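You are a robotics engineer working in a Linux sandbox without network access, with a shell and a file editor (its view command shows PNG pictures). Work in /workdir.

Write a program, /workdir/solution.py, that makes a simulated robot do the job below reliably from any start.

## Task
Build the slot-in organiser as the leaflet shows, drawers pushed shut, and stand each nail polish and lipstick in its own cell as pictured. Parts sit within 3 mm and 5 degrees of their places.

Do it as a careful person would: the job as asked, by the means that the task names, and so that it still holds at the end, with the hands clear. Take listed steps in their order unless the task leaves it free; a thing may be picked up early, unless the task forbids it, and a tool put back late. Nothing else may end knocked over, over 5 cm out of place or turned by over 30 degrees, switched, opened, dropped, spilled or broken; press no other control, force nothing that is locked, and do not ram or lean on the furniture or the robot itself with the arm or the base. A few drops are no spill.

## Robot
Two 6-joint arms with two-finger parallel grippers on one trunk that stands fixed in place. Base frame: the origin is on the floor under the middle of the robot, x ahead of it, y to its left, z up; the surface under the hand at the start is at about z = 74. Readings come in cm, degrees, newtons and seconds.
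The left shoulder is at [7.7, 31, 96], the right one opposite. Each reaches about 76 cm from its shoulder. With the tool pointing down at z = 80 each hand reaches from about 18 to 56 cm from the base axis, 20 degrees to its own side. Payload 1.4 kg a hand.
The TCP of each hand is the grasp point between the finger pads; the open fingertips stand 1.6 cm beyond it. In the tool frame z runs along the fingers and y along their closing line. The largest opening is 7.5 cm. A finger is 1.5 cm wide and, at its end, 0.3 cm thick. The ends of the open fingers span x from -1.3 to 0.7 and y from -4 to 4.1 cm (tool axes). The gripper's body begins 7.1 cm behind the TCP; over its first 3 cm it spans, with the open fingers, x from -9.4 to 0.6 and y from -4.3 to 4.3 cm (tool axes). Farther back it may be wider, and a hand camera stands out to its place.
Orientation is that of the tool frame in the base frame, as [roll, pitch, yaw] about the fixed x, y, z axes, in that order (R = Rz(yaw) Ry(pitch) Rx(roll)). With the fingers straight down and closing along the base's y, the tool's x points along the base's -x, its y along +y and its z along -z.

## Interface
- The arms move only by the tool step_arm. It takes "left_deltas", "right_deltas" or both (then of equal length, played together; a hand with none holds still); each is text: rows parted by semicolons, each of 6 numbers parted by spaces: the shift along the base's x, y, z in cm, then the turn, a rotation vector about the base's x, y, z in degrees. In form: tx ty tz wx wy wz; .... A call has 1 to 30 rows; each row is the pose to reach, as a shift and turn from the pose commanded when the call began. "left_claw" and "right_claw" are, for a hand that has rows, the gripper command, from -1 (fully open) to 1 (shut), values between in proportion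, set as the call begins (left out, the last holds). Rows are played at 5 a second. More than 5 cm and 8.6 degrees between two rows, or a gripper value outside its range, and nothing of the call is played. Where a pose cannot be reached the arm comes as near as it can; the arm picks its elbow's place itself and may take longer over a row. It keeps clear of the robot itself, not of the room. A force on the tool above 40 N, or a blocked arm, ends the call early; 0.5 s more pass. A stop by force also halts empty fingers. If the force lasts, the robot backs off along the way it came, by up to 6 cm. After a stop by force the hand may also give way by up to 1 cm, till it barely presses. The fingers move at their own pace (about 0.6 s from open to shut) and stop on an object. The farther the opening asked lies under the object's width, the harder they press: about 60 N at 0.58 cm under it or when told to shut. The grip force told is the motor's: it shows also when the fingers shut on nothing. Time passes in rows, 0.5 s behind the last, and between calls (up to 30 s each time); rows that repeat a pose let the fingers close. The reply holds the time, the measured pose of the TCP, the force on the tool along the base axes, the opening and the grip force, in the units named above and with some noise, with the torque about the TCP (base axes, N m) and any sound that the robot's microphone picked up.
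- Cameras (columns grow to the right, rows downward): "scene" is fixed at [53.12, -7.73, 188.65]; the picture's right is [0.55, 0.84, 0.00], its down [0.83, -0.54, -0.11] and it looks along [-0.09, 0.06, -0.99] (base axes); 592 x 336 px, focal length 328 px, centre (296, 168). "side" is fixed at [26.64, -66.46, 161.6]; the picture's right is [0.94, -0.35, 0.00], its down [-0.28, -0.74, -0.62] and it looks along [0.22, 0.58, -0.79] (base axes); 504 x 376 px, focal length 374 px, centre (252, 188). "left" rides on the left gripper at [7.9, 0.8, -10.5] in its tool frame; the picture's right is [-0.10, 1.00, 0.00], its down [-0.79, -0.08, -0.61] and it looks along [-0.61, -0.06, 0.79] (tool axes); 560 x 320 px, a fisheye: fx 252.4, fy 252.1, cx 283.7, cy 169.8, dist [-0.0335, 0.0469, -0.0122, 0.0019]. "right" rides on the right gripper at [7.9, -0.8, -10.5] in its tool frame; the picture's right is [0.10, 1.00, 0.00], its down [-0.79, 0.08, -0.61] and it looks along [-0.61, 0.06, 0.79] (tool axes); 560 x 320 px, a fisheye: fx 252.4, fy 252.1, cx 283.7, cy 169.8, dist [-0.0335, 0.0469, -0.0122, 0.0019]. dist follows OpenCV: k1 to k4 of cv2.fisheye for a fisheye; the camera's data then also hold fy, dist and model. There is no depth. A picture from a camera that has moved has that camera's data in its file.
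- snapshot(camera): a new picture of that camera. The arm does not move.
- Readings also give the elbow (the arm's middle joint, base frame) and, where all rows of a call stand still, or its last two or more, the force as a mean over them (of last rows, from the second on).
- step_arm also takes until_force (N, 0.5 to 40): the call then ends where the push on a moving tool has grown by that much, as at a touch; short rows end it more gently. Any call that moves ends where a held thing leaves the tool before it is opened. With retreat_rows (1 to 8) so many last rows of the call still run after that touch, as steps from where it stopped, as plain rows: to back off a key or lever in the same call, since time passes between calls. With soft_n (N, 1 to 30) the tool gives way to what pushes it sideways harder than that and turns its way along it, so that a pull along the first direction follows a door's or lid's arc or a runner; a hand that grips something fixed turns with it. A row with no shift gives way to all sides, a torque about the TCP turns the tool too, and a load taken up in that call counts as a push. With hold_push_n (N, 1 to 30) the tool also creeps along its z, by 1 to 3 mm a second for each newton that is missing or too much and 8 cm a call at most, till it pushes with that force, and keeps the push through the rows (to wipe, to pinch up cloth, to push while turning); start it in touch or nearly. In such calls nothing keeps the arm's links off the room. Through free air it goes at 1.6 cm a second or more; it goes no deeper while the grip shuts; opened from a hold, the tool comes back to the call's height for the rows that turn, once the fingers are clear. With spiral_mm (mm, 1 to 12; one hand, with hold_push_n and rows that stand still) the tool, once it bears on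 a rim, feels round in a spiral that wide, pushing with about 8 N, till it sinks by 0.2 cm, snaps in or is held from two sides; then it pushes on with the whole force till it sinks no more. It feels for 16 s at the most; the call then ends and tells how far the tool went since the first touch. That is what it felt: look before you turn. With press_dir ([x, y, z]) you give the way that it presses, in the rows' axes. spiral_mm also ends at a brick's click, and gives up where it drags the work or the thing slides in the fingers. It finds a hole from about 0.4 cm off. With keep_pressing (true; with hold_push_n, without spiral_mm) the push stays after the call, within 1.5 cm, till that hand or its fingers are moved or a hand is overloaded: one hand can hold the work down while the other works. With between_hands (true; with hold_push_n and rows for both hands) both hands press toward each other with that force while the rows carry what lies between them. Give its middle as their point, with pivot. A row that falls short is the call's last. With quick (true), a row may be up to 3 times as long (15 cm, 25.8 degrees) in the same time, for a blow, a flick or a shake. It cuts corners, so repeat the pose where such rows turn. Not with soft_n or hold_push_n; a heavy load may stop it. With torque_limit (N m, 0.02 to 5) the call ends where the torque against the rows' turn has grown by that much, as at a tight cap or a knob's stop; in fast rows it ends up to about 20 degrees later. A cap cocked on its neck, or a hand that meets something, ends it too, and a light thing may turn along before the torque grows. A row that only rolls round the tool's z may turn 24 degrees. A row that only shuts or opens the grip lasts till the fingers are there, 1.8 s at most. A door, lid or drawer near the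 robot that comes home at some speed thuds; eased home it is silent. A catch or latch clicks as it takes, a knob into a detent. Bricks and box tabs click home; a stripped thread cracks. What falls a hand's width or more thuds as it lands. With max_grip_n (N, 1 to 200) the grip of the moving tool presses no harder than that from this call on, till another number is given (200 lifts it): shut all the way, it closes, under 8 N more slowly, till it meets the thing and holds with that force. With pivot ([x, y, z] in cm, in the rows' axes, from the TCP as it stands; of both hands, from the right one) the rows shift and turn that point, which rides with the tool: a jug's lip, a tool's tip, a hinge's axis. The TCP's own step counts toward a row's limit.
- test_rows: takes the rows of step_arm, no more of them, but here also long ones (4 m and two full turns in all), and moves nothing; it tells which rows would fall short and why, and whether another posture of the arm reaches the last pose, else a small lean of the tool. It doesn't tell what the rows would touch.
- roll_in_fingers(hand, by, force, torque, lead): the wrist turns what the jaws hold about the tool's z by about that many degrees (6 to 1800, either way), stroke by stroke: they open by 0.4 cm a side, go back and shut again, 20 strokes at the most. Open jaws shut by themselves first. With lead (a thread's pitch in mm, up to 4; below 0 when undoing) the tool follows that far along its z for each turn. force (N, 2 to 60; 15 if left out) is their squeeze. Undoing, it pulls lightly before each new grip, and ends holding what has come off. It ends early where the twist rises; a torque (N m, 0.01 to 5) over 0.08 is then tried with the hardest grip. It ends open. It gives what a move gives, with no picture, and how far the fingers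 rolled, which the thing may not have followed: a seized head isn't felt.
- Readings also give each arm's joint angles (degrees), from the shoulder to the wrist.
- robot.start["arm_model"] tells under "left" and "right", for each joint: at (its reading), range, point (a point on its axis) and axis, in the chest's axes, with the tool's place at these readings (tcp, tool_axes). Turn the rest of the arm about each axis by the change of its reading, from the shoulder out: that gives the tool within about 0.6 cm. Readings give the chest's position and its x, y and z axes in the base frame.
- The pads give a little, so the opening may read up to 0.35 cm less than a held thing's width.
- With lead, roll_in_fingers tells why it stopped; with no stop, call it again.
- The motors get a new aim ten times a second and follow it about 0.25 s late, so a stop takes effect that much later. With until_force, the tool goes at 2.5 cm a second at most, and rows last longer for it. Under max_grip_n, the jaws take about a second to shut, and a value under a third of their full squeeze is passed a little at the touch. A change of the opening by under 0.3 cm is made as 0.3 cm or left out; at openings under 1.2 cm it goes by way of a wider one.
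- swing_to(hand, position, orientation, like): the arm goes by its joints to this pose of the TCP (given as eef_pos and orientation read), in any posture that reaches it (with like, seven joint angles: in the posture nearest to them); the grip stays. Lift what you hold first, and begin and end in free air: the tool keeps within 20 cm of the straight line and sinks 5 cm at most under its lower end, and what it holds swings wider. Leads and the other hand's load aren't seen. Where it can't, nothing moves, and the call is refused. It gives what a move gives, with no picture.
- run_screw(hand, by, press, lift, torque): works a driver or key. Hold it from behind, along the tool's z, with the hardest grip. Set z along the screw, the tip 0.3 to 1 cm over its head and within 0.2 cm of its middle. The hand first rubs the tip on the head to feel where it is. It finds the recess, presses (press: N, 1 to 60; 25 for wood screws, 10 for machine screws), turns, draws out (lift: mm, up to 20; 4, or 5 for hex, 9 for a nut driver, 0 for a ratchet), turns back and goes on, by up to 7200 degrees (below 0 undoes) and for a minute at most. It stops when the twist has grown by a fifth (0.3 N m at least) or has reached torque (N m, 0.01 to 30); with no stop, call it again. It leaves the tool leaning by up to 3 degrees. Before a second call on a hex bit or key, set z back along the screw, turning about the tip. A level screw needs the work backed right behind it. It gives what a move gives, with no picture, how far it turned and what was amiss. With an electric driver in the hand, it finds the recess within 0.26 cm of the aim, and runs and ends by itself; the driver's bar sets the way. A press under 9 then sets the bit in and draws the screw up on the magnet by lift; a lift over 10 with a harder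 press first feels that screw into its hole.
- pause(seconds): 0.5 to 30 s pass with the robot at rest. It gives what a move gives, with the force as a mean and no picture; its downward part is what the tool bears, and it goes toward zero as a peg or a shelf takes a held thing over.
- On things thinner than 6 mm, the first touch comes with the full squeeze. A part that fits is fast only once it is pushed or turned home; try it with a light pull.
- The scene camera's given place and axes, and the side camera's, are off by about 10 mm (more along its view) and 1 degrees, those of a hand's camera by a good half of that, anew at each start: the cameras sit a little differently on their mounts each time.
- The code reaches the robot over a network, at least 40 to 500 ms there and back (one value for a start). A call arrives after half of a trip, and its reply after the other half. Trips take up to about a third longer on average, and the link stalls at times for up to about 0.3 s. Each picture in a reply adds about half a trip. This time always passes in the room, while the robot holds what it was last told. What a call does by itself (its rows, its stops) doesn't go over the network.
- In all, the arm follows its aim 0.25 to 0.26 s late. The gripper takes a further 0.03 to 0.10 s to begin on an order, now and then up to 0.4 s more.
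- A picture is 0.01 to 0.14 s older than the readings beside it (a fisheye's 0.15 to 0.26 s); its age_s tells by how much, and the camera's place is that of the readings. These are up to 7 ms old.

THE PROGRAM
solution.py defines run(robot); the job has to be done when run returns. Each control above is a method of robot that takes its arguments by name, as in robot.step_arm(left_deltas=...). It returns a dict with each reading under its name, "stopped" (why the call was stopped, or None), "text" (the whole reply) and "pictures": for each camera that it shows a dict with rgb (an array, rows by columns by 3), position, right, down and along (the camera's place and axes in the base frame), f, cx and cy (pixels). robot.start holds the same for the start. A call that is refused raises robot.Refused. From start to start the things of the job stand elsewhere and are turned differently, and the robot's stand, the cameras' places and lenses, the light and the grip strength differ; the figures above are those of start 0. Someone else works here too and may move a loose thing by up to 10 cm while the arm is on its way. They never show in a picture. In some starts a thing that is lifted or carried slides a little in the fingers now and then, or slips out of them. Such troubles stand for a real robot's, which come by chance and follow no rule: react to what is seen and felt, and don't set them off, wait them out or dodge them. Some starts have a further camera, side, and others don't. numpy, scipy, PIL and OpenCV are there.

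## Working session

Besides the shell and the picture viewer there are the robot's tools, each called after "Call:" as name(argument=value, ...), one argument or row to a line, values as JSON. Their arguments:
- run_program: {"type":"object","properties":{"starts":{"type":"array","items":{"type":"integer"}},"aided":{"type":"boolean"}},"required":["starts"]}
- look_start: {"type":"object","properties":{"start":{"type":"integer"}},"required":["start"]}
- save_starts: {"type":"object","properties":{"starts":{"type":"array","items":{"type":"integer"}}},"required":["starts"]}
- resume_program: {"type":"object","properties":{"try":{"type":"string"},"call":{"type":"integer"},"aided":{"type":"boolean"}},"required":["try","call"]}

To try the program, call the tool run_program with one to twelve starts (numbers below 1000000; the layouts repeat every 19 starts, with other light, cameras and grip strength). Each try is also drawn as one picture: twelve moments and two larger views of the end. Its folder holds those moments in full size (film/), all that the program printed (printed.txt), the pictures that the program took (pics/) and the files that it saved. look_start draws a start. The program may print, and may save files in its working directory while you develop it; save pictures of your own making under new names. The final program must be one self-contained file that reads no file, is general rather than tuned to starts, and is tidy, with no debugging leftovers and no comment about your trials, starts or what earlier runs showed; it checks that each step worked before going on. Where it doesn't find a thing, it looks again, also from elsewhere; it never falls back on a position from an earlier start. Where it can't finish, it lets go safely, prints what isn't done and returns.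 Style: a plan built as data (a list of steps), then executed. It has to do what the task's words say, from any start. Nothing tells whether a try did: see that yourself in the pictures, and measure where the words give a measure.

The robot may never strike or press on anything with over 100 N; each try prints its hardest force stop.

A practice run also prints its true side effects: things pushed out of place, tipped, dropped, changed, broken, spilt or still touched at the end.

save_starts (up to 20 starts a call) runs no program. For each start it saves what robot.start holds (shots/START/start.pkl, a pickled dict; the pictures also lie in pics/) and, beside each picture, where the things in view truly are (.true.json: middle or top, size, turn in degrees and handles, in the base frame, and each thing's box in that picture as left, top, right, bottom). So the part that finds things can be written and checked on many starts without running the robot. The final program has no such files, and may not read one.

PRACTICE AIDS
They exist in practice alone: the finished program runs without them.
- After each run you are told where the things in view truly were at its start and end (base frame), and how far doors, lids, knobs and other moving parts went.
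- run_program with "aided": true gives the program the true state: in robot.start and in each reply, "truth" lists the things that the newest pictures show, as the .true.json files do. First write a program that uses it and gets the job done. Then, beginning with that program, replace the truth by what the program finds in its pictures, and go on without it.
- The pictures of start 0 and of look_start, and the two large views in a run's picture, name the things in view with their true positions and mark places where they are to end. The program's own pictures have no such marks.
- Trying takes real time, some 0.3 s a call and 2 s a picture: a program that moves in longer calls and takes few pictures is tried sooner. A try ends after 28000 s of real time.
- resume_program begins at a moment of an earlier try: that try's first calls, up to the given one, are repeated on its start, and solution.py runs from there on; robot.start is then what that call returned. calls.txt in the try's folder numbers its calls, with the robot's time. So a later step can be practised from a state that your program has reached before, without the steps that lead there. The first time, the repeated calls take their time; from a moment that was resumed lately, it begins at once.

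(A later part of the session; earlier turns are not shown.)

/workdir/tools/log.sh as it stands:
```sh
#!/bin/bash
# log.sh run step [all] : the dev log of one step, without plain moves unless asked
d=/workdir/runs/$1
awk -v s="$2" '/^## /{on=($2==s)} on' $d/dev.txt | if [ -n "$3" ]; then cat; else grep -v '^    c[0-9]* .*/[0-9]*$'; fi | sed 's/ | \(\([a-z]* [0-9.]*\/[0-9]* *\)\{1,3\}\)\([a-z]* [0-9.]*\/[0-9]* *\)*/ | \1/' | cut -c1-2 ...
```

Call:
run_program(
  starts=[24,31,32,33,35,19,20,22,27,29,30,36],
  aided=true,
)

```text
start 24: the program ran to its end; ended at 554 s after 266 calls; force stops 0; side effects: org side2 is still touched; picture: runs/027_start24/film.png
truly, at the start (base frame, cm): organiser base middle [52.6, -8.7, 75.0], turned 80.0 degrees; back panel middle [63.7, 26.5, 77.5], turned -90.0 degrees; side panel middle [59.3, 32.8, 77.5], turned -90.0 degrees; side panel middle [59.3, 20.2, 77.5], turned -90.0 degrees; small drawer middle [49.2, -33.0, 76.7], turned -93.0 degrees; small drawer middle [49.2, -44.5, 76.7], turned 8.0 degrees; top deck middle [61.6, -39.7, 76.2], turned -93.0 degrees; long divider middle [54.9, 26.5, 76.0], turned -90.0 degrees; short divider middle [50.7, 32.5, 76.0], turned -90.0 degrees; short divider middle [50.7, 20.5, 76.0], turned -90.0 degrees; short divider middle [46.5, 26.5, 76.0], turned -90.0 degrees; teal nail polish middle [35.5, -29.2, 78.0], turned 152.0 degrees; yellow nail polish middle [40.7, -29.8, 78.5], turned -93.0 degrees; blue nail polish middle [40.0, -48.8, 78.5], turned -153.0 degrees; green nail polish middle [40.4, -35.6, 78.5], turned -93.0 degrees; red lipstick middle [37.9, 31.9, 78.2], turned -134.0 degrees
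truly, at the end (base frame, cm): organiser base middle [41.6, -0.1, 75.0], turned -56.0 degrees; back panel middle [44.8, 2.1, 77.8], turned -56.0 degrees; side panel middle [36.8, 7.5, 78.1], turned 34.0 degrees; side panel middle [47.7, -6.5, 82.6], turned 33.0 degrees; small drawer middle [49.2, -33.0, 76.7], turned -93.0 degrees; small drawer middle [49.2, -44.5, 76.7], turned 8.0 degrees; top deck middle [61.6, -39.7, 76.2], turned -93.0 degrees; long divider middle [49.0, 26.9, 76.0], turned -90.0 degrees; short divider middle [44.8, 32.9, 76.0], turned -90.0 degrees; short divider middle [44.8, 20.9, 76.0], turned -90.0 degrees; short divider middle [40.6, 26.9, 76.0], turned -90.0 degrees; teal nail polish middle [35.5, -29.2, 78.0], turned 152.0 degrees; yellow nail polish middle [40.7, -29.8, 78.5], turned -93.0 degrees; blue nail polish middle [40.0, -48.8, 78.5], turned -153.0 degrees; green nail polish middle [40.4, -35.6, 78.5], turned -93.0 degrees; red lipstick middle [32.0, 32.3, 78.2], turned -134.0 degrees
F 6 right side c165 the right side did not slip in
F 6 right side c174 the right side was held in a way that does not reach its place
F 6 right side c199 the right side did not slip in
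F 6 right side c208 the right side was held in a way that does not reach its place
F 6 right side c233 the right side did not slip in
F 6 right side c242 the right side was held in a way that does not reach its place
GAVE UP 6 stopped in row 3 (left hand): the arm was blocked; the commanded pose is now the measured one

start 31: the program ran to its end; ended at 1917 s after 844 calls; force stops 0; side effects: none; picture: runs/027_start31/film.png
truly, at the start (base frame, cm): organiser base middle [59.9, 2.2, 75.0], turned -108.0 degrees; back panel middle [71.2, 30.9, 77.5], turned -91.0 degrees; side panel middle [66.9, 37.2, 77.5], turned -91.0 degrees; side panel middle [66.7, 24.6, 77.5], turned -91.0 degrees; small drawer middle [42.4, -8.6, 76.2], turned -95.0 degrees; small drawer middle [52.8, -37.9, 76.7], turned -88.0 degrees; top deck middle [65.4, -31.5, 76.2], turned -88.0 degrees; long divider middle [62.4, 31.0, 76.0], turned -91.0 degrees; short divider middle [58.2, 37.0, 76.0], turned -91.0 degrees; short divider middle [58.1, 25.0, 76.0], turned -91.0 degrees; short divider middle [54.0, 31.1, 76.0], turned -91.0 degrees; teal nail polish middle [49.9, -30.3, 78.5], turned 164.0 degrees; yellow nail polish middle [43.8, -23.4, 78.5], turned -88.0 degrees; blue nail polish middle [44.3, -40.8, 78.5], turned -88.0 degrees; green nail polish middle [55.0, -29.5, 78.5], turned -172.0 degrees; red lipstick middle [54.9, 39.5, 78.2], turned 22.0 degrees
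truly, at the end (base frame, cm): organiser base middle [43.9, 1.4, 75.0], turned -92.0 degrees; back panel middle [47.6, 1.3, 77.8], turned 88.0 degrees; side panel middle [44.3, 10.3, 77.8], turned -2.0 degrees; side panel middle [43.6, -7.4, 77.8], turned -2.0 degrees; small drawer middle [42.5, 5.9, 77.8], turned -92.0 degrees; small drawer middle [42.2, -2.9, 77.8], turned -92.0 degrees; top deck middle [43.9, 1.5, 81.9], turned -92.0 degrees; long divider middle [43.9, 1.5, 82.7], turned 88.0 degrees; short divider middle [44.0, 5.9, 82.7], turned -2.0 degrees; short divider middle [43.7, -2.9, 82.7], turned -2.0 degrees; short divider middle [43.9, 1.5, 82.7], turned -2.0 degrees; teal nail polish middle [46.3, 8.1, 85.2], turned -153.0 degrees; yellow nail polish middle [46.1, 3.6, 85.2], turned 90.0 degrees; blue nail polish middle [45.7, -0.8, 85.2], turned -60.0 degrees; green nail polish middle [45.7, -5.1, 85.2], turned 2.0 degrees; red lipstick middle [42.5, 8.2, 84.9], turned 99.0 degrees
F 22 pink lipstick c646 the pink lipstick does not sit in its place
F 23 purple lipstick c705 the purple lipstick is not where it was
F 24 orange lipstick c772 the orange lipstick does not sit in its place
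F 24 orange lipstick c812 the orange lipstick does not sit in its place
done to 99

start 32: the program ran to its end; ended at 1744 s after 844 calls; force stops 0; side effects: none; picture: runs/027_start32/film.png
truly, at the start (base frame, cm): organiser base middle [49.7, -21.5, 75.0], turned -28.0 degrees; back panel middle [68.7, 16.5, 77.5], turned -90.0 degrees; side panel middle [64.3, 22.8, 77.5], turned -90.0 degrees; side panel middle [64.3, 10.2, 77.5], turned -90.0 degrees; small drawer middle [55.2, -42.5, 76.7], turned -95.0 degrees; small drawer middle [54.1, -54.5, 76.7], turned -95.0 degrees; top deck middle [67.4, -49.6, 76.2], turned -95.0 degrees; long divider middle [59.9, 16.5, 76.0], turned -90.0 degrees; short divider middle [55.7, 22.5, 76.0], turned -90.0 degrees; short divider middle [55.7, 10.5, 76.0], turned -90.0 degrees; short divider middle [51.5, 16.5, 76.0], turned -90.0 degrees; teal nail polish middle [45.9, -50.6, 78.5], turned -95.0 degrees; yellow nail polish middle [47.9, -37.4, 78.5], turned -7.0 degrees; blue nail polish middle [41.6, -39.6, 78.0], turned -33.0 degrees; green nail polish middle [46.4, -44.8, 78.5], turned -95.0 degrees; red lipstick middle [45.3, 19.4, 78.2], turned -90.0 degrees
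truly, at the end (base frame, cm): organiser base middle [48.1, -10.2, 75.0], turned -136.0 degrees; back panel middle [50.6, -12.9, 77.8], turned -136.0 degrees; side panel middle [54.5, -4.1, 77.8], turned -46.0 degrees; side panel middle [41.7, -16.4, 77.8], turned -46.0 degrees; small drawer middle [43.8, -12.1, 77.8], turned -136.0 degrees; small drawer middle [50.1, -6.1, 77.8], turned -136.0 degrees; top deck middle [48.0, -10.3, 81.9], turned -136.0 degrees; long divider middle [48.0, -10.3, 82.7], turned -136.0 degrees; short divider middle [51.2, -7.2, 82.7], turned -46.0 degrees; short divider middle [44.8, -13.3, 82.7], turned 134.0 degrees; short divider middle [48.0, -10.3, 82.7], turned 134.0 degrees; teal nail polish middle [54.3, -7.1, 85.2], turned -54.0 degrees; yellow nail polish middle [51.0, -10.2, 85.2], turned -172.0 degrees; blue nail polish middle [48.1, -13.1, 85.2], turned 26.0 degrees; green nail polish middle [44.8, -16.6, 85.2], turned -65.0 degrees; red lipstick middle [51.5, -4.5, 84.9], turned 179.0 degrees
F 8 first drawer c274 the first drawer is just out of reach
F 9 first drawer c306 the right arm could not go on
F 17 teal polish c514 the teal polish was held in a way that does not reach its place
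F 17 teal polish c523 stopped in row 5 (right hand): the held thing left the tool; the comma
F 21 red lipstick c697 the red lipstick does not sit in its place
done to 99

start 33: the program ran to its end; ended at 1465 s after 759 calls; force stops 0; side effects: none; picture: runs/027_start33/film.png
truly, at the start (base frame, cm): organiser base middle [55.4, -10.1, 75.0], turned -65.0 degrees; back panel middle [63.7, 21.5, 77.5], turned -90.0 degrees; side panel middle [59.3, 27.8, 77.5], turned -90.0 degrees; side panel middle [59.3, 15.2, 77.5], turned -90.0 degrees; small drawer middle [48.9, -38.5, 76.7], turned -88.0 degrees; small drawer middle [49.9, -52.8, 76.7], turned 7.0 degrees; top deck middle [62.0, -44.0, 76.2], turned -88.0 degrees; long divider middle [54.9, 21.5, 76.0], turned -90.0 degrees; short divider middle [50.7, 27.5, 76.0], turned -90.0 degrees; short divider middle [50.7, 15.5, 76.0], turned -90.0 degrees; short divider middle [46.5, 21.5, 76.0], turned -90.0 degrees; teal nail polish middle [40.7, -47.7, 78.5], turned -88.0 degrees; yellow nail polish middle [38.0, -22.7, 78.0], turned -136.0 degrees; blue nail polish middle [34.2, -54.9, 78.0], turned 162.0 degrees; green nail polish middle [35.1, -43.5, 78.0], turned 132.0 degrees; red lipstick middle [54.8, 7.2, 77.7], turned -21.0 degrees
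truly, at the end (base frame, cm): organiser base middle [36.3, -4.8, 75.0], turned -107.0 degrees; back panel middle [39.8, -5.9, 77.8], turned -107.0 degrees; side panel middle [38.9, 3.7, 77.8], turned -17.0 degrees; side panel middle [33.8, -13.4, 77.8], turned -17.0 degrees; small drawer middle [33.5, -8.6, 77.8], turned -107.0 degrees; small drawer middle [36.0, -0.2, 77.8], turned -108.0 degrees; top deck middle [36.3, -4.8, 81.9], turned -107.0 degrees; long divider middle [36.3, -4.8, 82.7], turned -107.0 degrees; short divider middle [37.6, -0.6, 82.7], turned -17.0 degrees; short divider middle [35.1, -9.0, 82.7], turned -17.0 degrees; short divider middle [36.3, -4.8, 82.7], turned -16.0 degrees; teal nail polish middle [40.2, 0.7, 85.2], turned -74.0 degrees; yellow nail polish middle [39.1, -3.1, 85.2], turned -3.0 degrees; blue nail polish middle [37.7, -7.5, 85.2], turned -144.0 degrees; green nail polish middle [36.4, -11.6, 85.2], turned 175.0 degrees; red lipstick middle [35.9, 2.2, 84.9], turned -21.0 degrees
F 2 base c33 the base is not where it was
F 5 left side c132 the left side did not slip in
F 8 first drawer c247 something is in the way of the right hand
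F 8 first drawer c249 something is in the way of the right hand
F 13 left divider c385 the deck is not where it was
F 15 middle divider c444 the middle divider is not where it was
done to 99

start 35: the program ran to its end; ended at 1268 s after 671 calls; force stops 0; side effects: none; picture: runs/027_start35/film.png
truly, at the start (base frame, cm): organiser base middle [53.5, -10.2, 75.0], turned -134.0 degrees; back panel middle [63.7, 21.5, 77.5], turned -90.0 degrees; side panel middle [59.3, 27.8, 77.5], turned -90.0 degrees; side panel middle [59.3, 15.2, 77.5], turned -90.0 degrees; small drawer middle [47.7, -35.5, 76.7], turned -90.0 degrees; small drawer middle [47.7, -47.5, 76.7], turned -90.0 degrees; top deck middle [60.5, -41.5, 76.2], turned -90.0 degrees; long divider middle [54.9, 21.5, 76.0], turned -90.0 degrees; short divider middle [50.7, 27.5, 76.0], turned -90.0 degrees; short divider middle [50.7, 15.5, 76.0], turned -90.0 degrees; short divider middle [46.5, 21.5, 76.0], turned -90.0 degrees; teal nail polish middle [39.1, -44.4, 78.5], turned -90.0 degrees; yellow nail polish middle [37.8, -21.6, 78.0], turned 47.0 degrees; blue nail polish middle [40.5, -56.3, 78.0], turned 30.0 degrees; green nail polish middle [39.1, -38.6, 78.5], turned -90.0 degrees; red lipstick middle [34.2, 35.8, 77.7], turned -49.0 degrees
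truly, at the end (base frame, cm): organiser base middle [38.8, -6.7, 75.0], turned -91.0 degrees; back panel middle [42.5, -6.8, 77.8], turned -91.0 degrees; side panel middle [39.1, 2.2, 77.8], turned -1.0 degrees; small drawer middle [37.2, -11.1, 77.8], turned -92.0 degrees; small drawer middle [37.4, -2.3, 77.8], turned -91.0 degrees; top deck middle [38.8, -6.7, 81.9], turned -91.0 degrees; long divider middle [38.8, -6.7, 82.7], turned -91.0 degrees; short divider middle [38.9, -2.3, 82.7], turned -1.0 degrees; short divider middle [38.7, -11.1, 82.7], turned -1.0 degrees; short divider middle [38.8, -6.7, 82.7], turned -1.0 degrees; teal nail polish middle [41.2, 0.0, 85.2], turned 39.0 degrees; yellow nail polish middle [41.0, -4.9, 85.2], turned 45.0 degrees; blue nail polish middle [41.0, -9.0, 85.2], turned 89.0 degrees; green nail polish middle [40.7, -13.6, 85.2], turned -76.0 degrees; red lipstick middle [37.2, -0.2, 84.9], turned -155.0 degrees; pink lipstick middle [36.9, -4.7, 84.9], turned -123.0 degrees
F 23 purple lipstick c633 stopped in row 10 (right hand): the held thing left the tool; the comm
F 23 purple lipstick c643 the purple lipstick is not where it was
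F 23 purple lipstick c647 the purple lipstick is not where it was
F 23 purple lipstick c656 the purple lipstick is not where it was
F 23 purple lipstick c663 the purple lipstick is not where it was
F 23 purple lipstick c667 the purple lipstick is not where it was
GAVE UP 23 the purple lipstick is not where it was

start 19: the program ran to its end; ended at 1420 s after 708 calls; force stops 0; side effects: none; picture: runs/027_start19/film.png
truly, at the start (base frame, cm): organiser base middle [51.7, -5.2, 75.0], turned 14.0 degrees; back panel middle [63.7, 26.5, 77.5], turned -90.0 degrees; side panel middle [59.3, 32.8, 77.5], turned -90.0 degrees; side panel middle [59.3, 20.2, 77.5], turned -90.0 degrees; small drawer middle [47.7, -30.5, 76.7], turned -90.0 degrees; small drawer middle [47.7, -42.5, 76.7], turned -90.0 degrees; top deck middle [60.5, -36.5, 76.2], turned -90.0 degrees; long divider middle [54.9, 26.5, 76.0], turned -90.0 degrees; short divider middle [50.7, 32.5, 76.0], turned -90.0 degrees; short divider middle [50.7, 20.5, 76.0], turned -90.0 degrees; short divider middle [46.5, 26.5, 76.0], turned -90.0 degrees; teal nail polish middle [33.6, -36.9, 78.0], turned 130.0 degrees; yellow nail polish middle [41.2, -21.6, 78.0], turned -24.0 degrees; blue nail polish middle [33.9, -42.9, 78.0], turned -93.0 degrees; green nail polish middle [39.7, -37.6, 78.5], turned -81.0 degrees; red lipstick middle [55.0, 12.0, 77.7], turned 39.0 degrees
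truly, at the end (base frame, cm): organiser base middle [40.1, 0.4, 75.0], turned -90.0 degrees; back panel middle [43.8, 0.4, 77.8], turned 90.0 degrees; side panel middle [40.1, 9.3, 77.8], turned 0.0 degrees; side panel middle [40.2, -8.5, 77.8], turned 0.0 degrees; small drawer middle [38.6, -3.9, 77.8], turned -90.0 degrees; small drawer middle [38.5, 4.8, 77.8], turned -90.0 degrees; top deck middle [40.1, 0.4, 81.9], turned -90.0 degrees; long divider middle [40.1, 0.5, 82.7], turned -90.0 degrees; short divider middle [40.0, 4.9, 82.7], turned -179.0 degrees; short divider middle [40.1, -3.9, 82.7], turned -180.0 degrees; short divider middle [40.1, 0.4, 82.7], turned 1.0 degrees; teal nail polish middle [42.3, 7.0, 85.2], turned -155.0 degrees; yellow nail polish middle [42.1, 2.5, 85.2], turned -174.0 degrees; blue nail polish middle [42.3, -1.7, 85.2], turned -49.0 degrees; green nail polish middle [42.4, -6.2, 85.2], turned -51.0 degrees; red lipstick middle [37.8, 7.2, 84.9], turned 38.0 degrees
F 22 pink lipstick c603 the pink lipstick does not sit in its place
done to 99

start 20: the program ran to its end; ended at 550 s after 225 calls; force stops 0; side effects: org drawer1 is still touched; picture: runs/027_start20/film.png
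truly, at the start (base frame, cm): organiser base middle [45.2, -2.8, 75.0], turned -19.0 degrees; back panel middle [58.7, 21.5, 77.5], turned -90.0 degrees; side panel middle [54.3, 27.8, 77.5], turned -90.0 degrees; side panel middle [54.3, 15.2, 77.5], turned -90.0 degrees; small drawer middle [41.2, -38.2, 76.7], turned 90.0 degrees; small drawer middle [41.5, -48.1, 76.7], turned -92.0 degrees; top deck middle [54.5, -42.6, 76.2], turned -92.0 degrees; long divider middle [49.9, 21.5, 76.0], turned -90.0 degrees; short divider middle [45.7, 27.5, 76.0], turned -90.0 degrees; short divider middle [45.7, 15.5, 76.0], turned -90.0 degrees; short divider middle [41.5, 21.5, 76.0], turned -90.0 degrees; teal nail polish middle [33.0, -44.6, 78.5], turned -92.0 degrees; yellow nail polish middle [33.4, -21.8, 78.0], turned 62.0 degrees; blue nail polish middle [32.8, -50.4, 78.5], turned -92.0 degrees; green nail polish middle [33.3, -38.8, 78.5], turned -92.0 degrees; red lipstick middle [38.4, 32.8, 78.2], turned 89.0 degrees
truly, at the end (base frame, cm): organiser base middle [38.3, -6.1, 75.0], turned -121.0 degrees; back panel middle [41.4, -8.1, 77.8], turned -121.0 degrees; side panel middle [43.0, 1.4, 77.8], turned -31.0 degrees; side panel middle [33.7, -13.8, 77.8], turned -31.0 degrees; small drawer middle [32.6, 3.5, 84.0], turned -121.0 degrees; small drawer middle [41.5, -48.1, 76.7], turned -92.0 degrees; top deck middle [38.3, -6.2, 81.9], turned -121.0 degrees; long divider middle [49.9, 21.5, 76.0], turned -90.0 degrees; short divider middle [45.7, 27.5, 76.0], turned -90.0 degrees; short divider middle [45.7, 15.5, 76.0], turned -90.0 degrees; short divider middle [41.5, 21.5, 76.0], turned -90.0 degrees; teal nail polish middle [33.0, -44.6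, 78.5], turned -92.0 degrees; yellow nail polish middle [51.9, -20.4, 78.0], turned -100.0 degrees; blue nail polish middle [32.8, -50.4, 78.5], turned -92.0 degrees; green nail polish middle [33.3, -38.8, 78.5], turned -92.0 degrees; red lipstick middle [38.4, 32.8, 78.2], turned 89.0 degrees
F 8 first drawer c213 something is in the way of the right hand
F 8 first drawer c215 something is in the way of the right hand
F 8 first drawer c217 something is in the way of the right hand
F 8 first drawer c219 something is in the way of the right hand
F 8 first drawer c221 something is in the way of the right hand
F 8 first drawer c223 something is in the way of the right hand
GAVE UP 8 something is in the way of the right hand

start 22: the program ran to its end; ended at 1337 s after 620 calls; force stops 0; side effects: none; picture: runs/027_start22/film.png
truly, at the start (base frame, cm): organiser base middle [50.3, -9.8, 75.0], turned -174.0 degrees; back panel middle [58.7, 21.5, 77.5], turned -90.0 degrees; side panel middle [54.3, 27.8, 77.5], turned -90.0 degrees; side panel middle [54.3, 15.2, 77.5], turned -90.0 degrees; small drawer middle [43.4, -37.1, 76.7], turned -94.0 degrees; small drawer middle [42.6, -49.1, 76.7], turned -94.0 degrees; top deck middle [55.7, -43.9, 76.2], turned -94.0 degrees; long divider middle [49.9, 21.5, 76.0], turned -90.0 degrees; short divider middle [45.7, 27.5, 76.0], turned -90.0 degrees; short divider middle [45.7, 15.5, 76.0], turned -90.0 degrees; short divider middle [41.5, 21.5, 76.0], turned -90.0 degrees; teal nail polish middle [29.1, -27.4, 78.0], turned 18.0 degrees; yellow nail polish middle [35.0, -33.8, 78.5], turned -94.0 degrees; blue nail polish middle [32.4, -47.1, 78.5], turned 71.0 degrees; green nail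 polish middle [34.6, -39.6, 78.5], turned -94.0 degrees; red lipstick middle [63.9, 29.0, 77.7], turned 162.0 degrees
truly, at the end (base frame, cm): organiser base middle [39.7, -5.1, 75.0], turned -92.0 degrees; back panel middle [43.4, -5.2, 77.8], turned -92.0 degrees; side panel middle [40.1, 3.8, 77.8], turned -2.0 degrees; side panel middle [39.5, -14.0, 77.8], turned -2.0 degrees; small drawer middle [38.0, -9.5, 77.8], turned -92.0 degrees; small drawer middle [38.3, -0.7, 77.8], turned -92.0 degrees; top deck middle [39.7, -5.1, 81.9], turned -92.0 degrees; long divider middle [39.7, -5.1, 82.7], turned -91.0 degrees; short divider middle [39.8, -0.7, 82.7], turned -2.0 degrees; short divider middle [39.5, -9.5, 82.7], turned -2.0 degrees; short divider middle [39.7, -5.1, 82.7], turned -1.0 degrees; teal nail polish middle [41.8, 1.3, 85.2], turned -133.0 degrees; yellow nail polish middle [41.9, -3.0, 85.2], turned 115.0 degrees; blue nail polish middle [41.8, -7.5, 85.2], turned 114.0 degrees; green nail polish middle [41.5, -11.8, 85.2], turned -65.0 degrees; red lipstick middle [37.8, 1.3, 84.9], turned 131.0 degrees
done to 99

start 27: the program ran to its end; ended at 1297 s after 692 calls; force stops 0; side effects: none; picture: runs/027_start27/film.png
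truly, at the start (base frame, cm): organiser base middle [43.1, -15.1, 75.0], turned 147.0 degrees; back panel middle [59.8, 20.1, 77.5], turned -92.0 degrees; side panel middle [55.6, 26.6, 77.5], turned -92.0 degrees; side panel middle [55.2, 14.0, 77.5], turned -92.0 degrees; small drawer middle [42.7, -35.5, 76.7], turned -90.0 degrees; small drawer middle [42.7, -47.5, 76.7], turned -90.0 degrees; top deck middle [55.5, -41.5, 76.2], turned -90.0 degrees; long divider middle [51.0, 20.4, 76.0], turned -92.0 degrees; short divider middle [47.0, 26.5, 76.0], turned -92.0 degrees; short divider middle [46.6, 14.5, 76.0], turned -92.0 degrees; short divider middle [42.6, 20.7, 76.0], turned -92.0 degrees; teal nail polish middle [33.4, -56.4, 78.0], turned 123.0 degrees; yellow nail polish middle [32.6, -30.8, 78.5], turned -78.0 degrees; blue nail polish middle [34.1, -50.2, 78.5], turned -90.0 degrees; green nail polish middle [28.6, -36.7, 78.0], turned -161.0 degrees; red lipstick middle [36.5, 23.8, 78.2], turned -92.0 degrees
truly, at the end (base frame, cm): organiser base middle [37.0, -6.3, 75.0], turned -123.0 degrees; back panel middle [40.1, -8.2, 77.8], turned -123.0 degrees; side panel middle [41.8, 1.2, 77.8], turned -33.0 degrees; side panel middle [32.2, -13.8, 77.8], turned -33.0 degrees; small drawer middle [38.1, -1.7, 77.8], turned -123.0 degrees; small drawer middle [33.3, -9.2, 77.8], turned -123.0 degrees; top deck middle [37.0, -6.2, 81.9], turned -122.0 degrees; long divider middle [37.0, -6.2, 82.7], turned 58.0 degrees; short divider middle [39.3, -2.5, 82.7], turned -32.0 degrees; short divider middle [34.6, -9.9, 82.7], turned -32.0 degrees; short divider middle [37.0, -6.2, 82.7], turned -32.0 degrees; teal nail polish middle [42.2, -1.9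, 85.2], turned 150.0 degrees; yellow nail polish middle [40.0, -5.5, 85.2], turned 161.0 degrees; blue nail polish middle [37.6, -9.1, 85.2], turned -167.0 degrees; green nail polish middle [35.2, -12.9, 85.2], turned -148.0 degrees; red lipstick middle [38.6, 0.4, 84.9], turned -170.0 degrees
F 22 pink lipstick c596 the pink lipstick did not go home
F 22 pink lipstick c624 the pink lipstick did not go home
F 24 orange lipstick c686 the right arm could not go on
F 24 orange lipstick c687 the right arm could not go on
F 24 orange lipstick c688 the right arm could not go on
F 24 orange lipstick c689 the right arm could not go on
F 24 orange lipstick c690 the right arm could not go on
F 24 orange lipstick c691 the right arm could not go on
GAVE UP 24 the right arm could not go on

start 29: the program ran to its end; ended at 407 s after 178 calls; force stops 0; side effects: none; picture: runs/027_start29/film.png
truly, at the start (base frame, cm): organiser base middle [50.3, -4.4, 75.0], turned -7.0 degrees; back panel middle [68.7, 31.5, 77.5], turned -90.0 degrees; side panel middle [64.3, 37.8, 77.5], turned -90.0 degrees; side panel middle [64.3, 25.2, 77.5], turned -90.0 degrees; small drawer middle [53.7, -28.0, 76.7], turned -92.0 degrees; small drawer middle [53.4, -40.0, 76.7], turned -92.0 degrees; top deck middle [66.4, -34.3, 76.2], turned -92.0 degrees; long divider middle [59.9, 31.5, 76.0], turned -90.0 degrees; short divider middle [55.7, 37.5, 76.0], turned -90.0 degrees; short divider middle [55.7, 25.5, 76.0], turned -90.0 degrees; short divider middle [51.5, 31.5, 76.0], turned -90.0 degrees; teal nail polish middle [44.9, -36.6, 78.5], turned -92.0 degrees; yellow nail polish middle [45.2, -25.0, 78.5], turned -92.0 degrees; blue nail polish middle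 [44.7, -42.4, 78.5], turned -92.0 degrees; green nail polish middle [45.0, -30.8, 78.5], turned -92.0 degrees; red lipstick middle [44.3, 28.3, 78.2], turned 106.0 degrees
truly, at the end (base frame, cm): organiser base middle [41.5, 2.3, 75.0], turned -89.0 degrees; back panel middle [45.1, 2.3, 77.8], turned 91.0 degrees; side panel middle [41.5, 11.2, 77.8], turned 1.0 degrees; small drawer middle [53.7, -28.0, 76.7], turned -92.0 degrees; small drawer middle [53.4, -40.0, 76.7], turned -92.0 degrees; top deck middle [41.5, 2.3, 81.9], turned -89.0 degrees; long divider middle [48.4, 31.0, 76.0], turned -89.0 degrees; short divider middle [44.1, 37.0, 76.0], turned -89.0 degrees; short divider middle [44.3, 25.0, 76.0], turned -89.0 degrees; short divider middle [40.0, 30.9, 76.0], turned -89.0 degrees; teal nail polish middle [44.9, -36.6, 78.5], turned -92.0 degrees; yellow nail polish middle [45.2, -25.0, 78.5], turned -92.0 degrees; blue nail polish middle [44.7, -42.4, 78.5], turned -92.0 degrees; green nail polish middle [45.0, -30.8, 78.5], turned -92.0 degrees; red lipstick middle [32.8, 27.6, 78.2], turned 107.0 degrees; pink lipstick middle [33.9, 22.1, 78.2], turned -89.0 degrees
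F 7 deck c172 the right arm could not go on
F 7 deck c173 the right arm could not go on
F 7 deck c174 the right arm could not go on
F 7 deck c175 the right arm could not go on
F 7 deck c176 the right arm could not go on
F 7 deck c177 the right arm could not go on
GAVE UP 7 the right arm could not go on

start 30: the program ran to its end; ended at 138 s after 65 calls; force stops 0; side effects: org drawer1 is still touched; picture: runs/027_start30/film.png
truly, at the start (base frame, cm): organiser base middle [51.5, -19.9, 75.0], turned -94.0 degrees; back panel middle [58.7, 11.5, 77.5], turned -90.0 degrees; side panel middle [54.3, 17.8, 77.5], turned -90.0 degrees; side panel middle [54.3, 5.2, 77.5], turned -90.0 degrees; small drawer middle [33.1, -23.2, 76.2], turned 30.0 degrees; small drawer middle [42.4, -55.1, 76.7], turned 87.0 degrees; top deck middle [56.1, -51.2, 76.2], turned -101.0 degrees; long divider middle [49.9, 11.5, 76.0], turned -90.0 degrees; short divider middle [45.7, 17.5, 76.0], turned -90.0 degrees; short divider middle [45.7, 5.5, 76.0], turned -90.0 degrees; short divider middle [41.5, 11.5, 76.0], turned -90.0 degrees; teal nail polish middle [41.8, -65.7, 78.0], turned 57.0 degrees; yellow nail polish middle [36.8, -38.6, 78.5], turned -101.0 degrees; blue nail polish middle [41.0, -46.5, 78.5], turned 64.0 degrees; green nail polish middle [34.9, -46.4, 78.5], turned 66.0 degrees; red lipstick middle [35.4, 22.9, 78.2], turned -91.0 degrees
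truly, at the end (base frame, cm): organiser base middle [51.5, -19.9, 75.0], turned -94.0 degrees; back panel middle [58.7, 11.5, 77.5], turned -90.0 degrees; side panel middle [54.3, 17.8, 77.5], turned -90.0 degrees; side panel middle [54.3, 5.2, 77.5], turned -90.0 degrees; small drawer middle [30.9, -22.9, 78.1], turned 31.0 degrees; small drawer middle [42.4, -55.1, 76.7], turned 87.0 degrees; top deck middle [56.1, -51.2, 76.2], turned -101.0 degrees; long divider middle [49.9, 11.5, 76.0], turned -90.0 degrees; short divider middle [45.7, 17.5, 76.0], turned -90.0 degrees; short divider middle [45.7, 5.5, 76.0], turned -90.0 degrees; short divider middle [41.5, 11.5, 76.0], turned -90.0 degrees; teal nail polish middle [41.8, -65.7, 78.0], turned 57.0 degrees; yellow nail polish middle [36.8, -38.6, 78.5], turned -101.0 degrees; blue nail polish middle [41.0, -46.5, 78.5], turned 64.0 degrees; green nail polish middle [34.9, -46.4, 78.5], turned 66.0 degrees; red lipstick middle [35.4, 22.9, 78.2], turned -91.0 degrees
F 2 base c37 the fingers did not shut on the second drawer
F 2 base c55 stopped in row 4 (left hand): the arm was blocked; the commanded pose 
F 2 base c57 something is in the way of the left hand
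F 2 base c59 something is in the way of the left hand
F 2 base c61 something is in the way of the left hand
F 2 base c63 something is in the way of the left hand
GAVE UP 2 something is in the way of the left hand

start 36: the program ran to its end; ended at 1579 s after 818 calls; force stops 0; side effects: none; picture: runs/027_start36/film.png
truly, at the start (base frame, cm): organiser base middle [54.4, -6.6, 75.0], turned -157.0 degrees; back panel middle [63.7, 31.5, 77.5], turned -90.0 degrees; side panel middle [59.3, 37.8, 77.5], turned -90.0 degrees; side panel middle [59.3, 25.2, 77.5], turned -90.0 degrees; small drawer middle [49.8, -26.5, 76.7], turned -86.0 degrees; small drawer middle [50.6, -38.5, 76.7], turned -86.0 degrees; top deck middle [63.0, -31.7, 76.2], turned -86.0 degrees; long divider middle [54.9, 31.5, 76.0], turned -90.0 degrees; short divider middle [50.7, 37.5, 76.0], turned -90.0 degrees; short divider middle [50.7, 25.5, 76.0], turned -90.0 degrees; short divider middle [46.5, 31.5, 76.0], turned -90.0 degrees; teal nail polish middle [34.0, -45.5, 78.0], turned 155.0 degrees; yellow nail polish middle [37.5, -7.2, 78.0], turned -50.0 degrees; blue nail polish middle [42.1, -41.7, 78.5], turned -86.0 degrees; green nail polish middle [41.4, -30.2, 78.5], turned -86.0 degrees; red lipstick middle [45.2, 42.9, 78.2], turned 21.0 degrees
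truly, at the end (base frame, cm): organiser base middle [40.2, 3.6, 75.0], turned -91.0 degrees; back panel middle [43.9, 3.6, 77.8], turned -91.0 degrees; side panel middle [40.5, 12.5, 77.8], turned -1.0 degrees; side panel middle [40.1, -5.3, 77.8], turned -1.0 degrees; small drawer middle [38.6, -0.7, 77.8], turned -91.0 degrees; small drawer middle [38.7, 8.1, 77.8], turned -91.0 degrees; top deck middle [40.2, 3.7, 81.9], turned -91.0 degrees; long divider middle [40.1, 3.7, 82.7], turned 89.0 degrees; short divider middle [40.3, 8.1, 82.7], turned 179.0 degrees; short divider middle [40.1, -0.7, 82.7], turned -2.0 degrees; short divider middle [40.2, 3.6, 82.7], turned 178.0 degrees; teal nail polish middle [42.6, 10.3, 85.2], turned -102.0 degrees; yellow nail polish middle [41.9, 5.7, 85.2], turned 111.0 degrees; blue nail polish middle [42.0, 1.4, 85.2], turned -57.0 degrees; green nail polish middle [42.1, -2.9, 85.2], turned -74.0 degrees; red lipstick middle [38.0, 10.1, 84.9], turned -56.0 degrees
F 2 base c33 the base is not where it was
F 21 red lipstick c591 the red lipstick does not sit in its place
F 23 purple lipstick c670 the purple lipstick is not where it was
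F 23 purple lipstick c682 the purple lipstick is not where it was
F 23 purple lipstick c718 the purple lipstick does not sit in its place
F 24 orange lipstick c784 the orange lipstick did not go home
done to 99
```

```bash
cd /workdir; tools/log.sh 027_start29 7 all | tail -22; echo; tools/log.sh 027_start27 24 all | tail -24 | head -14
```

```text
FAILED the right arm could not go on
== f7_1 call 173 cpu 32
## 7 fit_in deck 2
    c174 t402 r n25 at[37.5 0.9 85.8] off[0.00 0.00 0.00 0.0 0.0 0.0] F[2 3 1] w1.97/0 right hand out of reach, approached as far as the arm can: row 1 (row 1: the arm would meet the other arm; sho
FAILED the right arm could not go on
== f7_2 call 174 cpu 32
## 7 fit_in deck 3
    c175 t403 r n25 at[37.6 0.9 85.8] off[0.00 0.00 0.00 0.0 0.0 0.0] F[1 1 0] w1.97/0 right hand out of reach, approached as far as the arm can: row 1 (row 1: the arm would meet the other arm; sho
FAILED the right arm could not go on
== f7_3 call 175 cpu 32
## 7 fit_in deck 4
    c176 t404 r n25 at[37.6 0.9 85.8] off[0.00 0.00 0.00 0.0 0.0 0.0] F[0 0 0] w1.97/0 right hand out of reach, approached as far as the arm can: row 1 (row 1: the arm would meet the other arm; sho
FAILED the right arm could not go on
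== f7_4 call 176 cpu 32
## 7 fit_in deck 5
    c177 t406 r n25 at[37.6 0.8 85.8] off[0.00 0.00 0.00 0.0 0.0 0.0] F[1 1 -1] w1.97/0 right hand out of reach, approached as far as the arm can: row 1 (row 1: the arm would meet the other arm; sho
FAILED the right arm could not go on
== f7_5 call 177 cpu 32
## 7 fit_in deck 6
    c178 t407 r n25 at[37.6 0.8 85.8] off[0.00 0.00 0.00 0.0 0.0 0.0] F[0 0 0] w1.97/0 right hand out of reach, approached as far as the arm can: row 1 (row 1: the arm would meet the other arm; sho
FAILED the right arm could not go on
== end call 178 cpu 32

## 24 fit_in orange lipstick 1
    c687 t1293 r n4 at[51.8 -19.3 87.6] off[0.00 0.00 0.00 0.0 0.0 0.0] F[-0 0 0] w7.46/0 right hand out of reach, approached as far as the arm can: row 1 (row 1: the arm would meet the other arm; sho
FAILED the right arm could not go on
== f24_1 call 687 cpu 110
## 24 fit_in orange lipstick 2
    c688 t1294 r n4 at[51.8 -19.3 87.6] off[0.00 0.00 0.00 0.0 0.0 0.0] F[-1 -1 -1] w7.46/0 right hand out of reach, approached as far as the arm can: row 1 (row 1: the arm would meet the other arm; s
FAILED the right arm could not go on
== f24_2 call 688 cpu 110
## 24 fit_in orange lipstick 3
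    c689 t1295 r n4 at[51.8 -19.3 87.6] off[0.00 0.00 0.00 0.0 0.0 0.0] F[-1 -0 -0] w7.46/0 right hand out of reach, approached as far as the arm can: row 1 (row 1: the arm would meet the other arm; s
FAILED the right arm could not go on
== f24_3 call 689 cpu 110
## 24 fit_in orange lipstick 4
    c690 t1296 r n4 at[51.8 -19.3 87.6] off[0.00 0.00 0.00 0.0 0.0 0.0] F[-0 -0 0] w7.46/0 right hand out of reach, approached as far as the arm can: row 1 (row 1: the arm would meet the other arm; sh
```

```bash
cd /workdir; tools/log.sh 027_start20 8 all | head -32; echo; tools/log.sh 027_start30 2 all | head -70
```

```text
## 8 fit_in first drawer 0
    c202 t484 r n28 at[45.4 -36.8 85.7] off[0.01 -0.03 0.02 -0.1 -0.0 -0.1] F[-1 -1 1] w1.97/0
  L203 0.4s r[0.86 0.65 -0.16 -0.9 1.2 -0.3] | firdra 0.59/150 tra 0.52/66 secdra 0.51/46 
     truth firdra err[-0.11 -0.21 -0.03] yaw 90.4/90 tilt 0.0/0
  L203w 0.4s r[2.17 0.79 -0.16 -0.7 1.3 -0.6] | firdra 1.00/133 tra 0.92/81 secdra 0.76/29 
     truth firdra err[0.02 -0.06 -0.02] yaw 90.7/90 tilt 0.0/0
    c204 t487 r n2 at[45.3 -36.8 85.5] off[-0.05 -0.00 -0.10 0.1 -0.0 -0.3] F[1 0 -0] w2.78/0
    c205 t490 r n10 at[44.6 -39.0 81.5] off[-0.01 -0.04 -0.02 0.1 -0.0 0.2] F[-1 0 1] w2.78/0
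  L206 0.2s r[0.14 -0.00 -0.03 -0.0 0.2 -0.0] | firdra 0.90/192 tra 0.97/62 secdra 0.67/28 
     truth firdra err[-0.01 -0.08 -0.06] yaw 90.8/90 tilt 0.1/0
    c207 t493 r n8 at[44.5 -39.2 79.4] off[-0.05 -0.05 0.07 0.3 -0.2 0.2] F[-0 0 -0] w2.78/0
    c208 t495 r n4 at[44.5 -39.2 79.4] off[-0.01 -0.04 0.07 0.2 -0.2 0.1] F[0 0 0] w0.22/51
    c209 t497 r n8 at[44.5 -39.2 81.1] off[-0.08 0.01 -0.17 -0.0 -0.2 0.1] F[1 -0 -1] w0.22/52
    c210 t502 l n17 at[20.9 42.5 103.0] off[-0.02 -0.05 -0.08 -0.4 0.0 0.0] F[-1 -0 -0] w7.45/0
    c211 t510 r n30 at[28.2 7.1 84.5] off[-0.11 1.25 2.94 2.0 -1.8 0.9] F[-1 3 9] w0.43/52
    c212 t511 r n4 at[28.1 7.2 83.9] off[-0.27 1.30 2.42 2.3 -1.5 0.9] F[-3 3 9] w0.51/52
    c213 t514 r n12 at[28.2 7.1 86.2] off[0.13 -0.06 0.30 0.0 -0.9 -0.1] F[-0 -1 1] w0.22/52
FAILED something is in the way of the right hand
== f8_0 call 213 cpu 41
## 8 fit_in first drawer 1
    c214 t517 r n5 at[28.2 7.1 84.7] off[-0.13 1.22 3.20 2.7 -2.2 0.8] F[-4 2 10] w0.41/52
    c215 t520 r n13 at[28.3 7.0 86.8] off[0.13 -0.06 0.06 -0.5 -0.5 -0.1] F[-1 -0 -1] w0.22/52
FAILED something is in the way of the right hand
== f8_1 call 215 cpu 42
## 8 fit_in first drawer 2
    c216 t522 r n5 at[28.3 7.1 84.8] off[-0.08 1.26 3.28 3.1 -2.0 0.6] F[-4 3 11] w0.38/52
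    c217 t526 r n14 at[28.3 7.0 86.7] off[0.01 -0.09 -0.11 -0.4 -0.2 -0.1] F[-0 -0 -1] w0.22/52
FAILED something is in the way of the right hand
== f8_2 call 217 cpu 42
## 8 fit_in first drawer 3
    c218 t528 r n5 at[28.4 7.1 84.9] off[0.04 1.22 3.35 2.9 -2.3 0.3] F[-3 2 10] w0.38/52
    c219 t532 r n14 at[28.5 7.1 86.9] off[0.12 -0.02 0.03 -0.3 -0.5 -0.2] F[1 1 -0] w0.22/52

## 2 set_base base 0
    c16 t43 r n11 at[20.8 -42.7 103.1] off[-0.18 -0.14 -0.01 0.3 0.1 0.0] F[-1 1 -1] w7.50/0
    c17 t47 l n19 at[33.5 -25.1 84.7] off[-0.07 -0.07 -0.04 -0.1 -0.2 -0.0] F[-1 2 -0] w7.50/0
  L18 0.4s l[-0.49 1.22 1.07 -1.5 -1.8 0.2] | secdra 0.93/214 tra 0.99/24 bas 0.77/115 
     truth secdra err[-0.05 -0.59 -0.02] yaw 30.0/30 tilt 0.0/0
    c19 t50 l n4 at[33.4 -25.1 84.1] off[-0.18 -0.08 -0.57 0.0 0.2 0.1] F[1 -0 -1] w2.76/0
    c20 t52 l n6 at[33.7 -26.3 82.0] off[-0.11 -0.02 -0.21 0.2 0.4 0.1] F[-1 1 -0] w2.76/0
  L21 0.3s l[0.20 0.02 0.10 -0.1 0.1 0.1] | secdra 0.86/221 tra 0.98/27 bas 0.61/31 
     truth secdra err[0.02 -0.65 -0.03] yaw 30.1/30 tilt 0.1/0
    c22 t54 l n8 at[34.0 -26.2 80.3] off[-0.03 -0.02 0.07 -0.1 0.3 0.3] F[0 0 0] w2.76/0
    c23 t56 l n4 at[34.0 -26.2 80.4] off[-0.05 -0.03 0.22 -0.1 0.3 0.2] F[-1 0 4] w0.66/50
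    c24 t57 l n2 at[34.0 -26.2 80.3] off[-0.03 -0.03 0.14 -0.4 0.2 0.2] F[1 0 1] w2.76/0
    c25 t58 l n5 at[34.0 -26.2 82.3] off[0.03 0.05 -0.05 0.2 0.4 0.2] F[2 -2 -0] w2.76/0
    c26 t60 l n4 at[34.0 -25.9 82.1] off[0.12 0.12 -0.12 0.3 0.1 -0.1] F[1 -1 -0] w2.76/0
  L27 0.3s l[-0.01 -0.04 0.09 -0.1 -0.0 -0.0] | secdra 0.91/229 tra 0.98/26 bas 0.62/38 
     truth secdra err[0.01 -0.72 -0.04] yaw 30.0/30 tilt 0.1/0
    c28 t62 l n8 at[33.8 -25.9 80.2] off[0.08 -0.02 -0.02 0.1 -0.1 -0.0] F[-0 0 1] w2.76/0
    c29 t64 l n4 at[33.9 -26.1 80.8] off[0.19 -0.24 0.49 -0.7 -0.4 -0.1] F[0 0 5] w0.65/50
    c30 t65 l n2 at[33.9 -26.0 80.5] off[0.12 -0.16 0.28 -0.5 -0.3 -0.0] F[1 -1 1] w2.75/0
    c31 t67 l n5 at[34.0 -26.0 82.5] off[0.08 0.06 -0.05 0.4 -0.1 0.1] F[-1 0 -0] w2.75/0
    c32 t68 l n4 at[34.1 -26.2 82.5] off[0.14 0.02 0.15 0.0 -0.3 0.1] F[1 -1 0] w2.75/0
  L33 0.3s l[-0.11 -0.09 0.02 -0.1 -0.1 -0.2] | secdra 0.91/232 tra 0.98/25 bas 0.65/37 
     truth secdra err[-0.00 -0.81 -0.05] yaw 29.8/30 tilt 0.1/0
    c34 t71 l n8 at[33.7 -25.9 80.0] off[0.01 0.21 -0.22 0.4 -0.2 0.0] F[1 -1 0] w2.75/0
    c35 t72 l n4 at[33.6 -25.9 80.5] off[-0.06 0.16 0.27 0.4 0.2 -0.0] F[0 0 6] w0.69/50
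    c36 t74 l n2 at[33.6 -25.9 80.3] off[-0.07 0.16 0.11 0.3 0.1 -0.0] F[-0 -0 -1] w2.79/0
    c37 t75 l n5 at[33.5 -25.7 82.3] off[-0.14 0.20 -0.13 0.1 0.1 -0.1] F[1 -0 0] w2.79/0
FAILED the fingers did not shut on the second drawer
== f2_0 call 37 cpu 18
## 2 set_base base 1
    c38 t81 l n6 at[31.5 -26.7 86.0] off[-0.13 0.28 0.00 0.4 0.2 -0.0] F[0 0 0] w2.79/0
  L39 0.3s l[-0.09 0.06 0.05 -0.9 0.2 0.2] | secdra 0.81/170 tra 0.98/17 bas 0.82/86 
     truth secdra err[0.01 -0.73 -0.06] yaw 29.2/29 tilt 0.1/0
    c40 t84 l n9 at[32.2 -26.3 82.2] off[0.02 -0.02 -0.01 -0.2 0.2 0.1] F[0 -0 0] w2.79/0
  L41 0.2s l[0.05 0.05 -0.18 0.2 0.2 0.1] | secdra 0.68/177 tra 0.99/19 bas 0.82/71 
     truth secdra err[0.02 -0.72 -0.06] yaw 29.3/29 tilt 0.1/0
    c42 t86 l n8 at[32.8 -25.9 80.1] off[-0.24 0.02 -0.00 -0.0 -0.0 -0.0] F[0 -0 0] w2.79/0
    c43 t88 l n4 at[32.9 -25.9 80.6] off[-0.15 -0.02 0.49 -0.0 -0.1 -0.0] F[-2 2 5] w0.67/50
    c44 t89 l n2 at[32.8 -25.8 80.1] off[-0.24 0.06 0.07 0.4 -0.1 -0.0] F[0 1 0] w2.76/0
    c45 t91 l n5 at[31.8 -26.1 81.9] off[-0.25 0.10 -0.25 0.4 0.2 -0.1] F[1 0 -0] w2.76/0
    c46 t92 l n4 at[32.0 -26.2 82.0] off[-0.17 -0.12 -0.07 0.1 0.2 0.1] F[1 -1 -0] w2.76/0
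  L47 0.2s l[-0.01 -0.01 0.06 -0.1 0.0 -0.0] | secdra 0.68/175 tra 0.99/19 bas 0.83/70 
     truth secdra err[0.06 -0.75 -0.06] yaw 29.4/29 tilt 0.1/0
    c48 t94 l n8 at[32.9 -25.5 80.1] off[0.07 0.06 -0.00 -0.1 -0.1 0.1] F[0 -0 0] w2.76/0
    c49 t96 l n4 at[33.0 -25.6 80.5] off[0.17 -0.03 0.35 -0.1 -0.4 0.1] F[-0 0 6] w0.67/50
    c50 t97 l n2 at[33.0 -25.5 80.3] off[0.12 0.01 0.18 -0.3 -0.2 -0.0] F[-0 -2 1] w2.77/0
    c51 t99 l n5 at[32.2 -25.8 82.2] off[-0.01 0.06 -0.19 0.1 0.2 -0.1] F[0 -0 -1] w2.77/0
    c52 t100 l n4 at[32.4 -26.2 82.4] off[0.06 0.04 0.23 -0.2 0.2 0.2] F[-0 2 -0] w2.77/0
  L53 0.2s l[-0.16 -0.07 0.03 -0.0 -0.1 -0.2] | secdra 0.74/181 tra 0.98/18 bas 0.83/77 
     truth secdra err[0.03 -0.79 -0.05] yaw 29.6/30 tilt 0.1/0
    c54 t103 l n8 at[32.7 -25.8 80.1] off[-0.03 -0.05 0.02 0.0 -0.1 0.1] F[0 -1 1] w2.77/0
    c55 t105 l n4 at[32.7 -25.9 82.4] off[0.00 0.00 0.00 0.0 0.0 0.0] F[-2 2 7] w0.35/50 stops so far: 1 stopped in row 4 (left hand): the arm was blocked; the commanded pose is now the measured one
FAILED stopped in row 4 (left hand): the arm was blocked; the commanded pose is now the measured one
== f2_1 call 55 cpu 23
## 2 set_base base 2
    c56 t110 l n5 at[30.3 -26.2 83.7] off[-0.30 0.44 -2.13 0.9 0.7 0.4] F[-1 3 -0] w0.23/50 stops so far: 1
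    c57 t112 l n3 at[30.1 -25.9 83.3] off[-0.19 0.38 -2.35 1.1 0.6 0.4] F[1 -0 -1] w0.23/50 stops so far: 1
FAILED something is in the way of the left hand
== f2_2 call 57 cpu 27
## 2 set_base base 3
    c58 t117 l n4 at[30.5 -26.4 83.7] off[-0.15 0.23 -2.11 1.1 0.6 0.2] F[-2 2 0] w0.23/50 stops so far: 1
    c59 t118 l n3 at[30.3 -26.1 83.1] off[-0.14 0.29 -2.57 1.2 0.7 0.5] F[-1 1 -1] w0.23/50 stops so far: 1
FAILED something is in the way of the left hand
== f2_3 call 59 cpu 31
## 2 set_base base 4
    c60 t123 l n4 at[30.5 -26.3 83.2] off[-0.10 0.33 -2.55 1.5 0.8 0.4] F[0 -2 0] w0.23/50 stops so far: 1
    c61 t125 l n4 at[30.5 -26.1 83.1] off[-0.05 0.19 -2.17 0.8 0.5 0.3] F[-0 2 -0] w0.23/50 stops so far: 1
FAILED something is in the way of the left hand
== f2_4 call 61 cpu 35
## 2 set_base base 5
```

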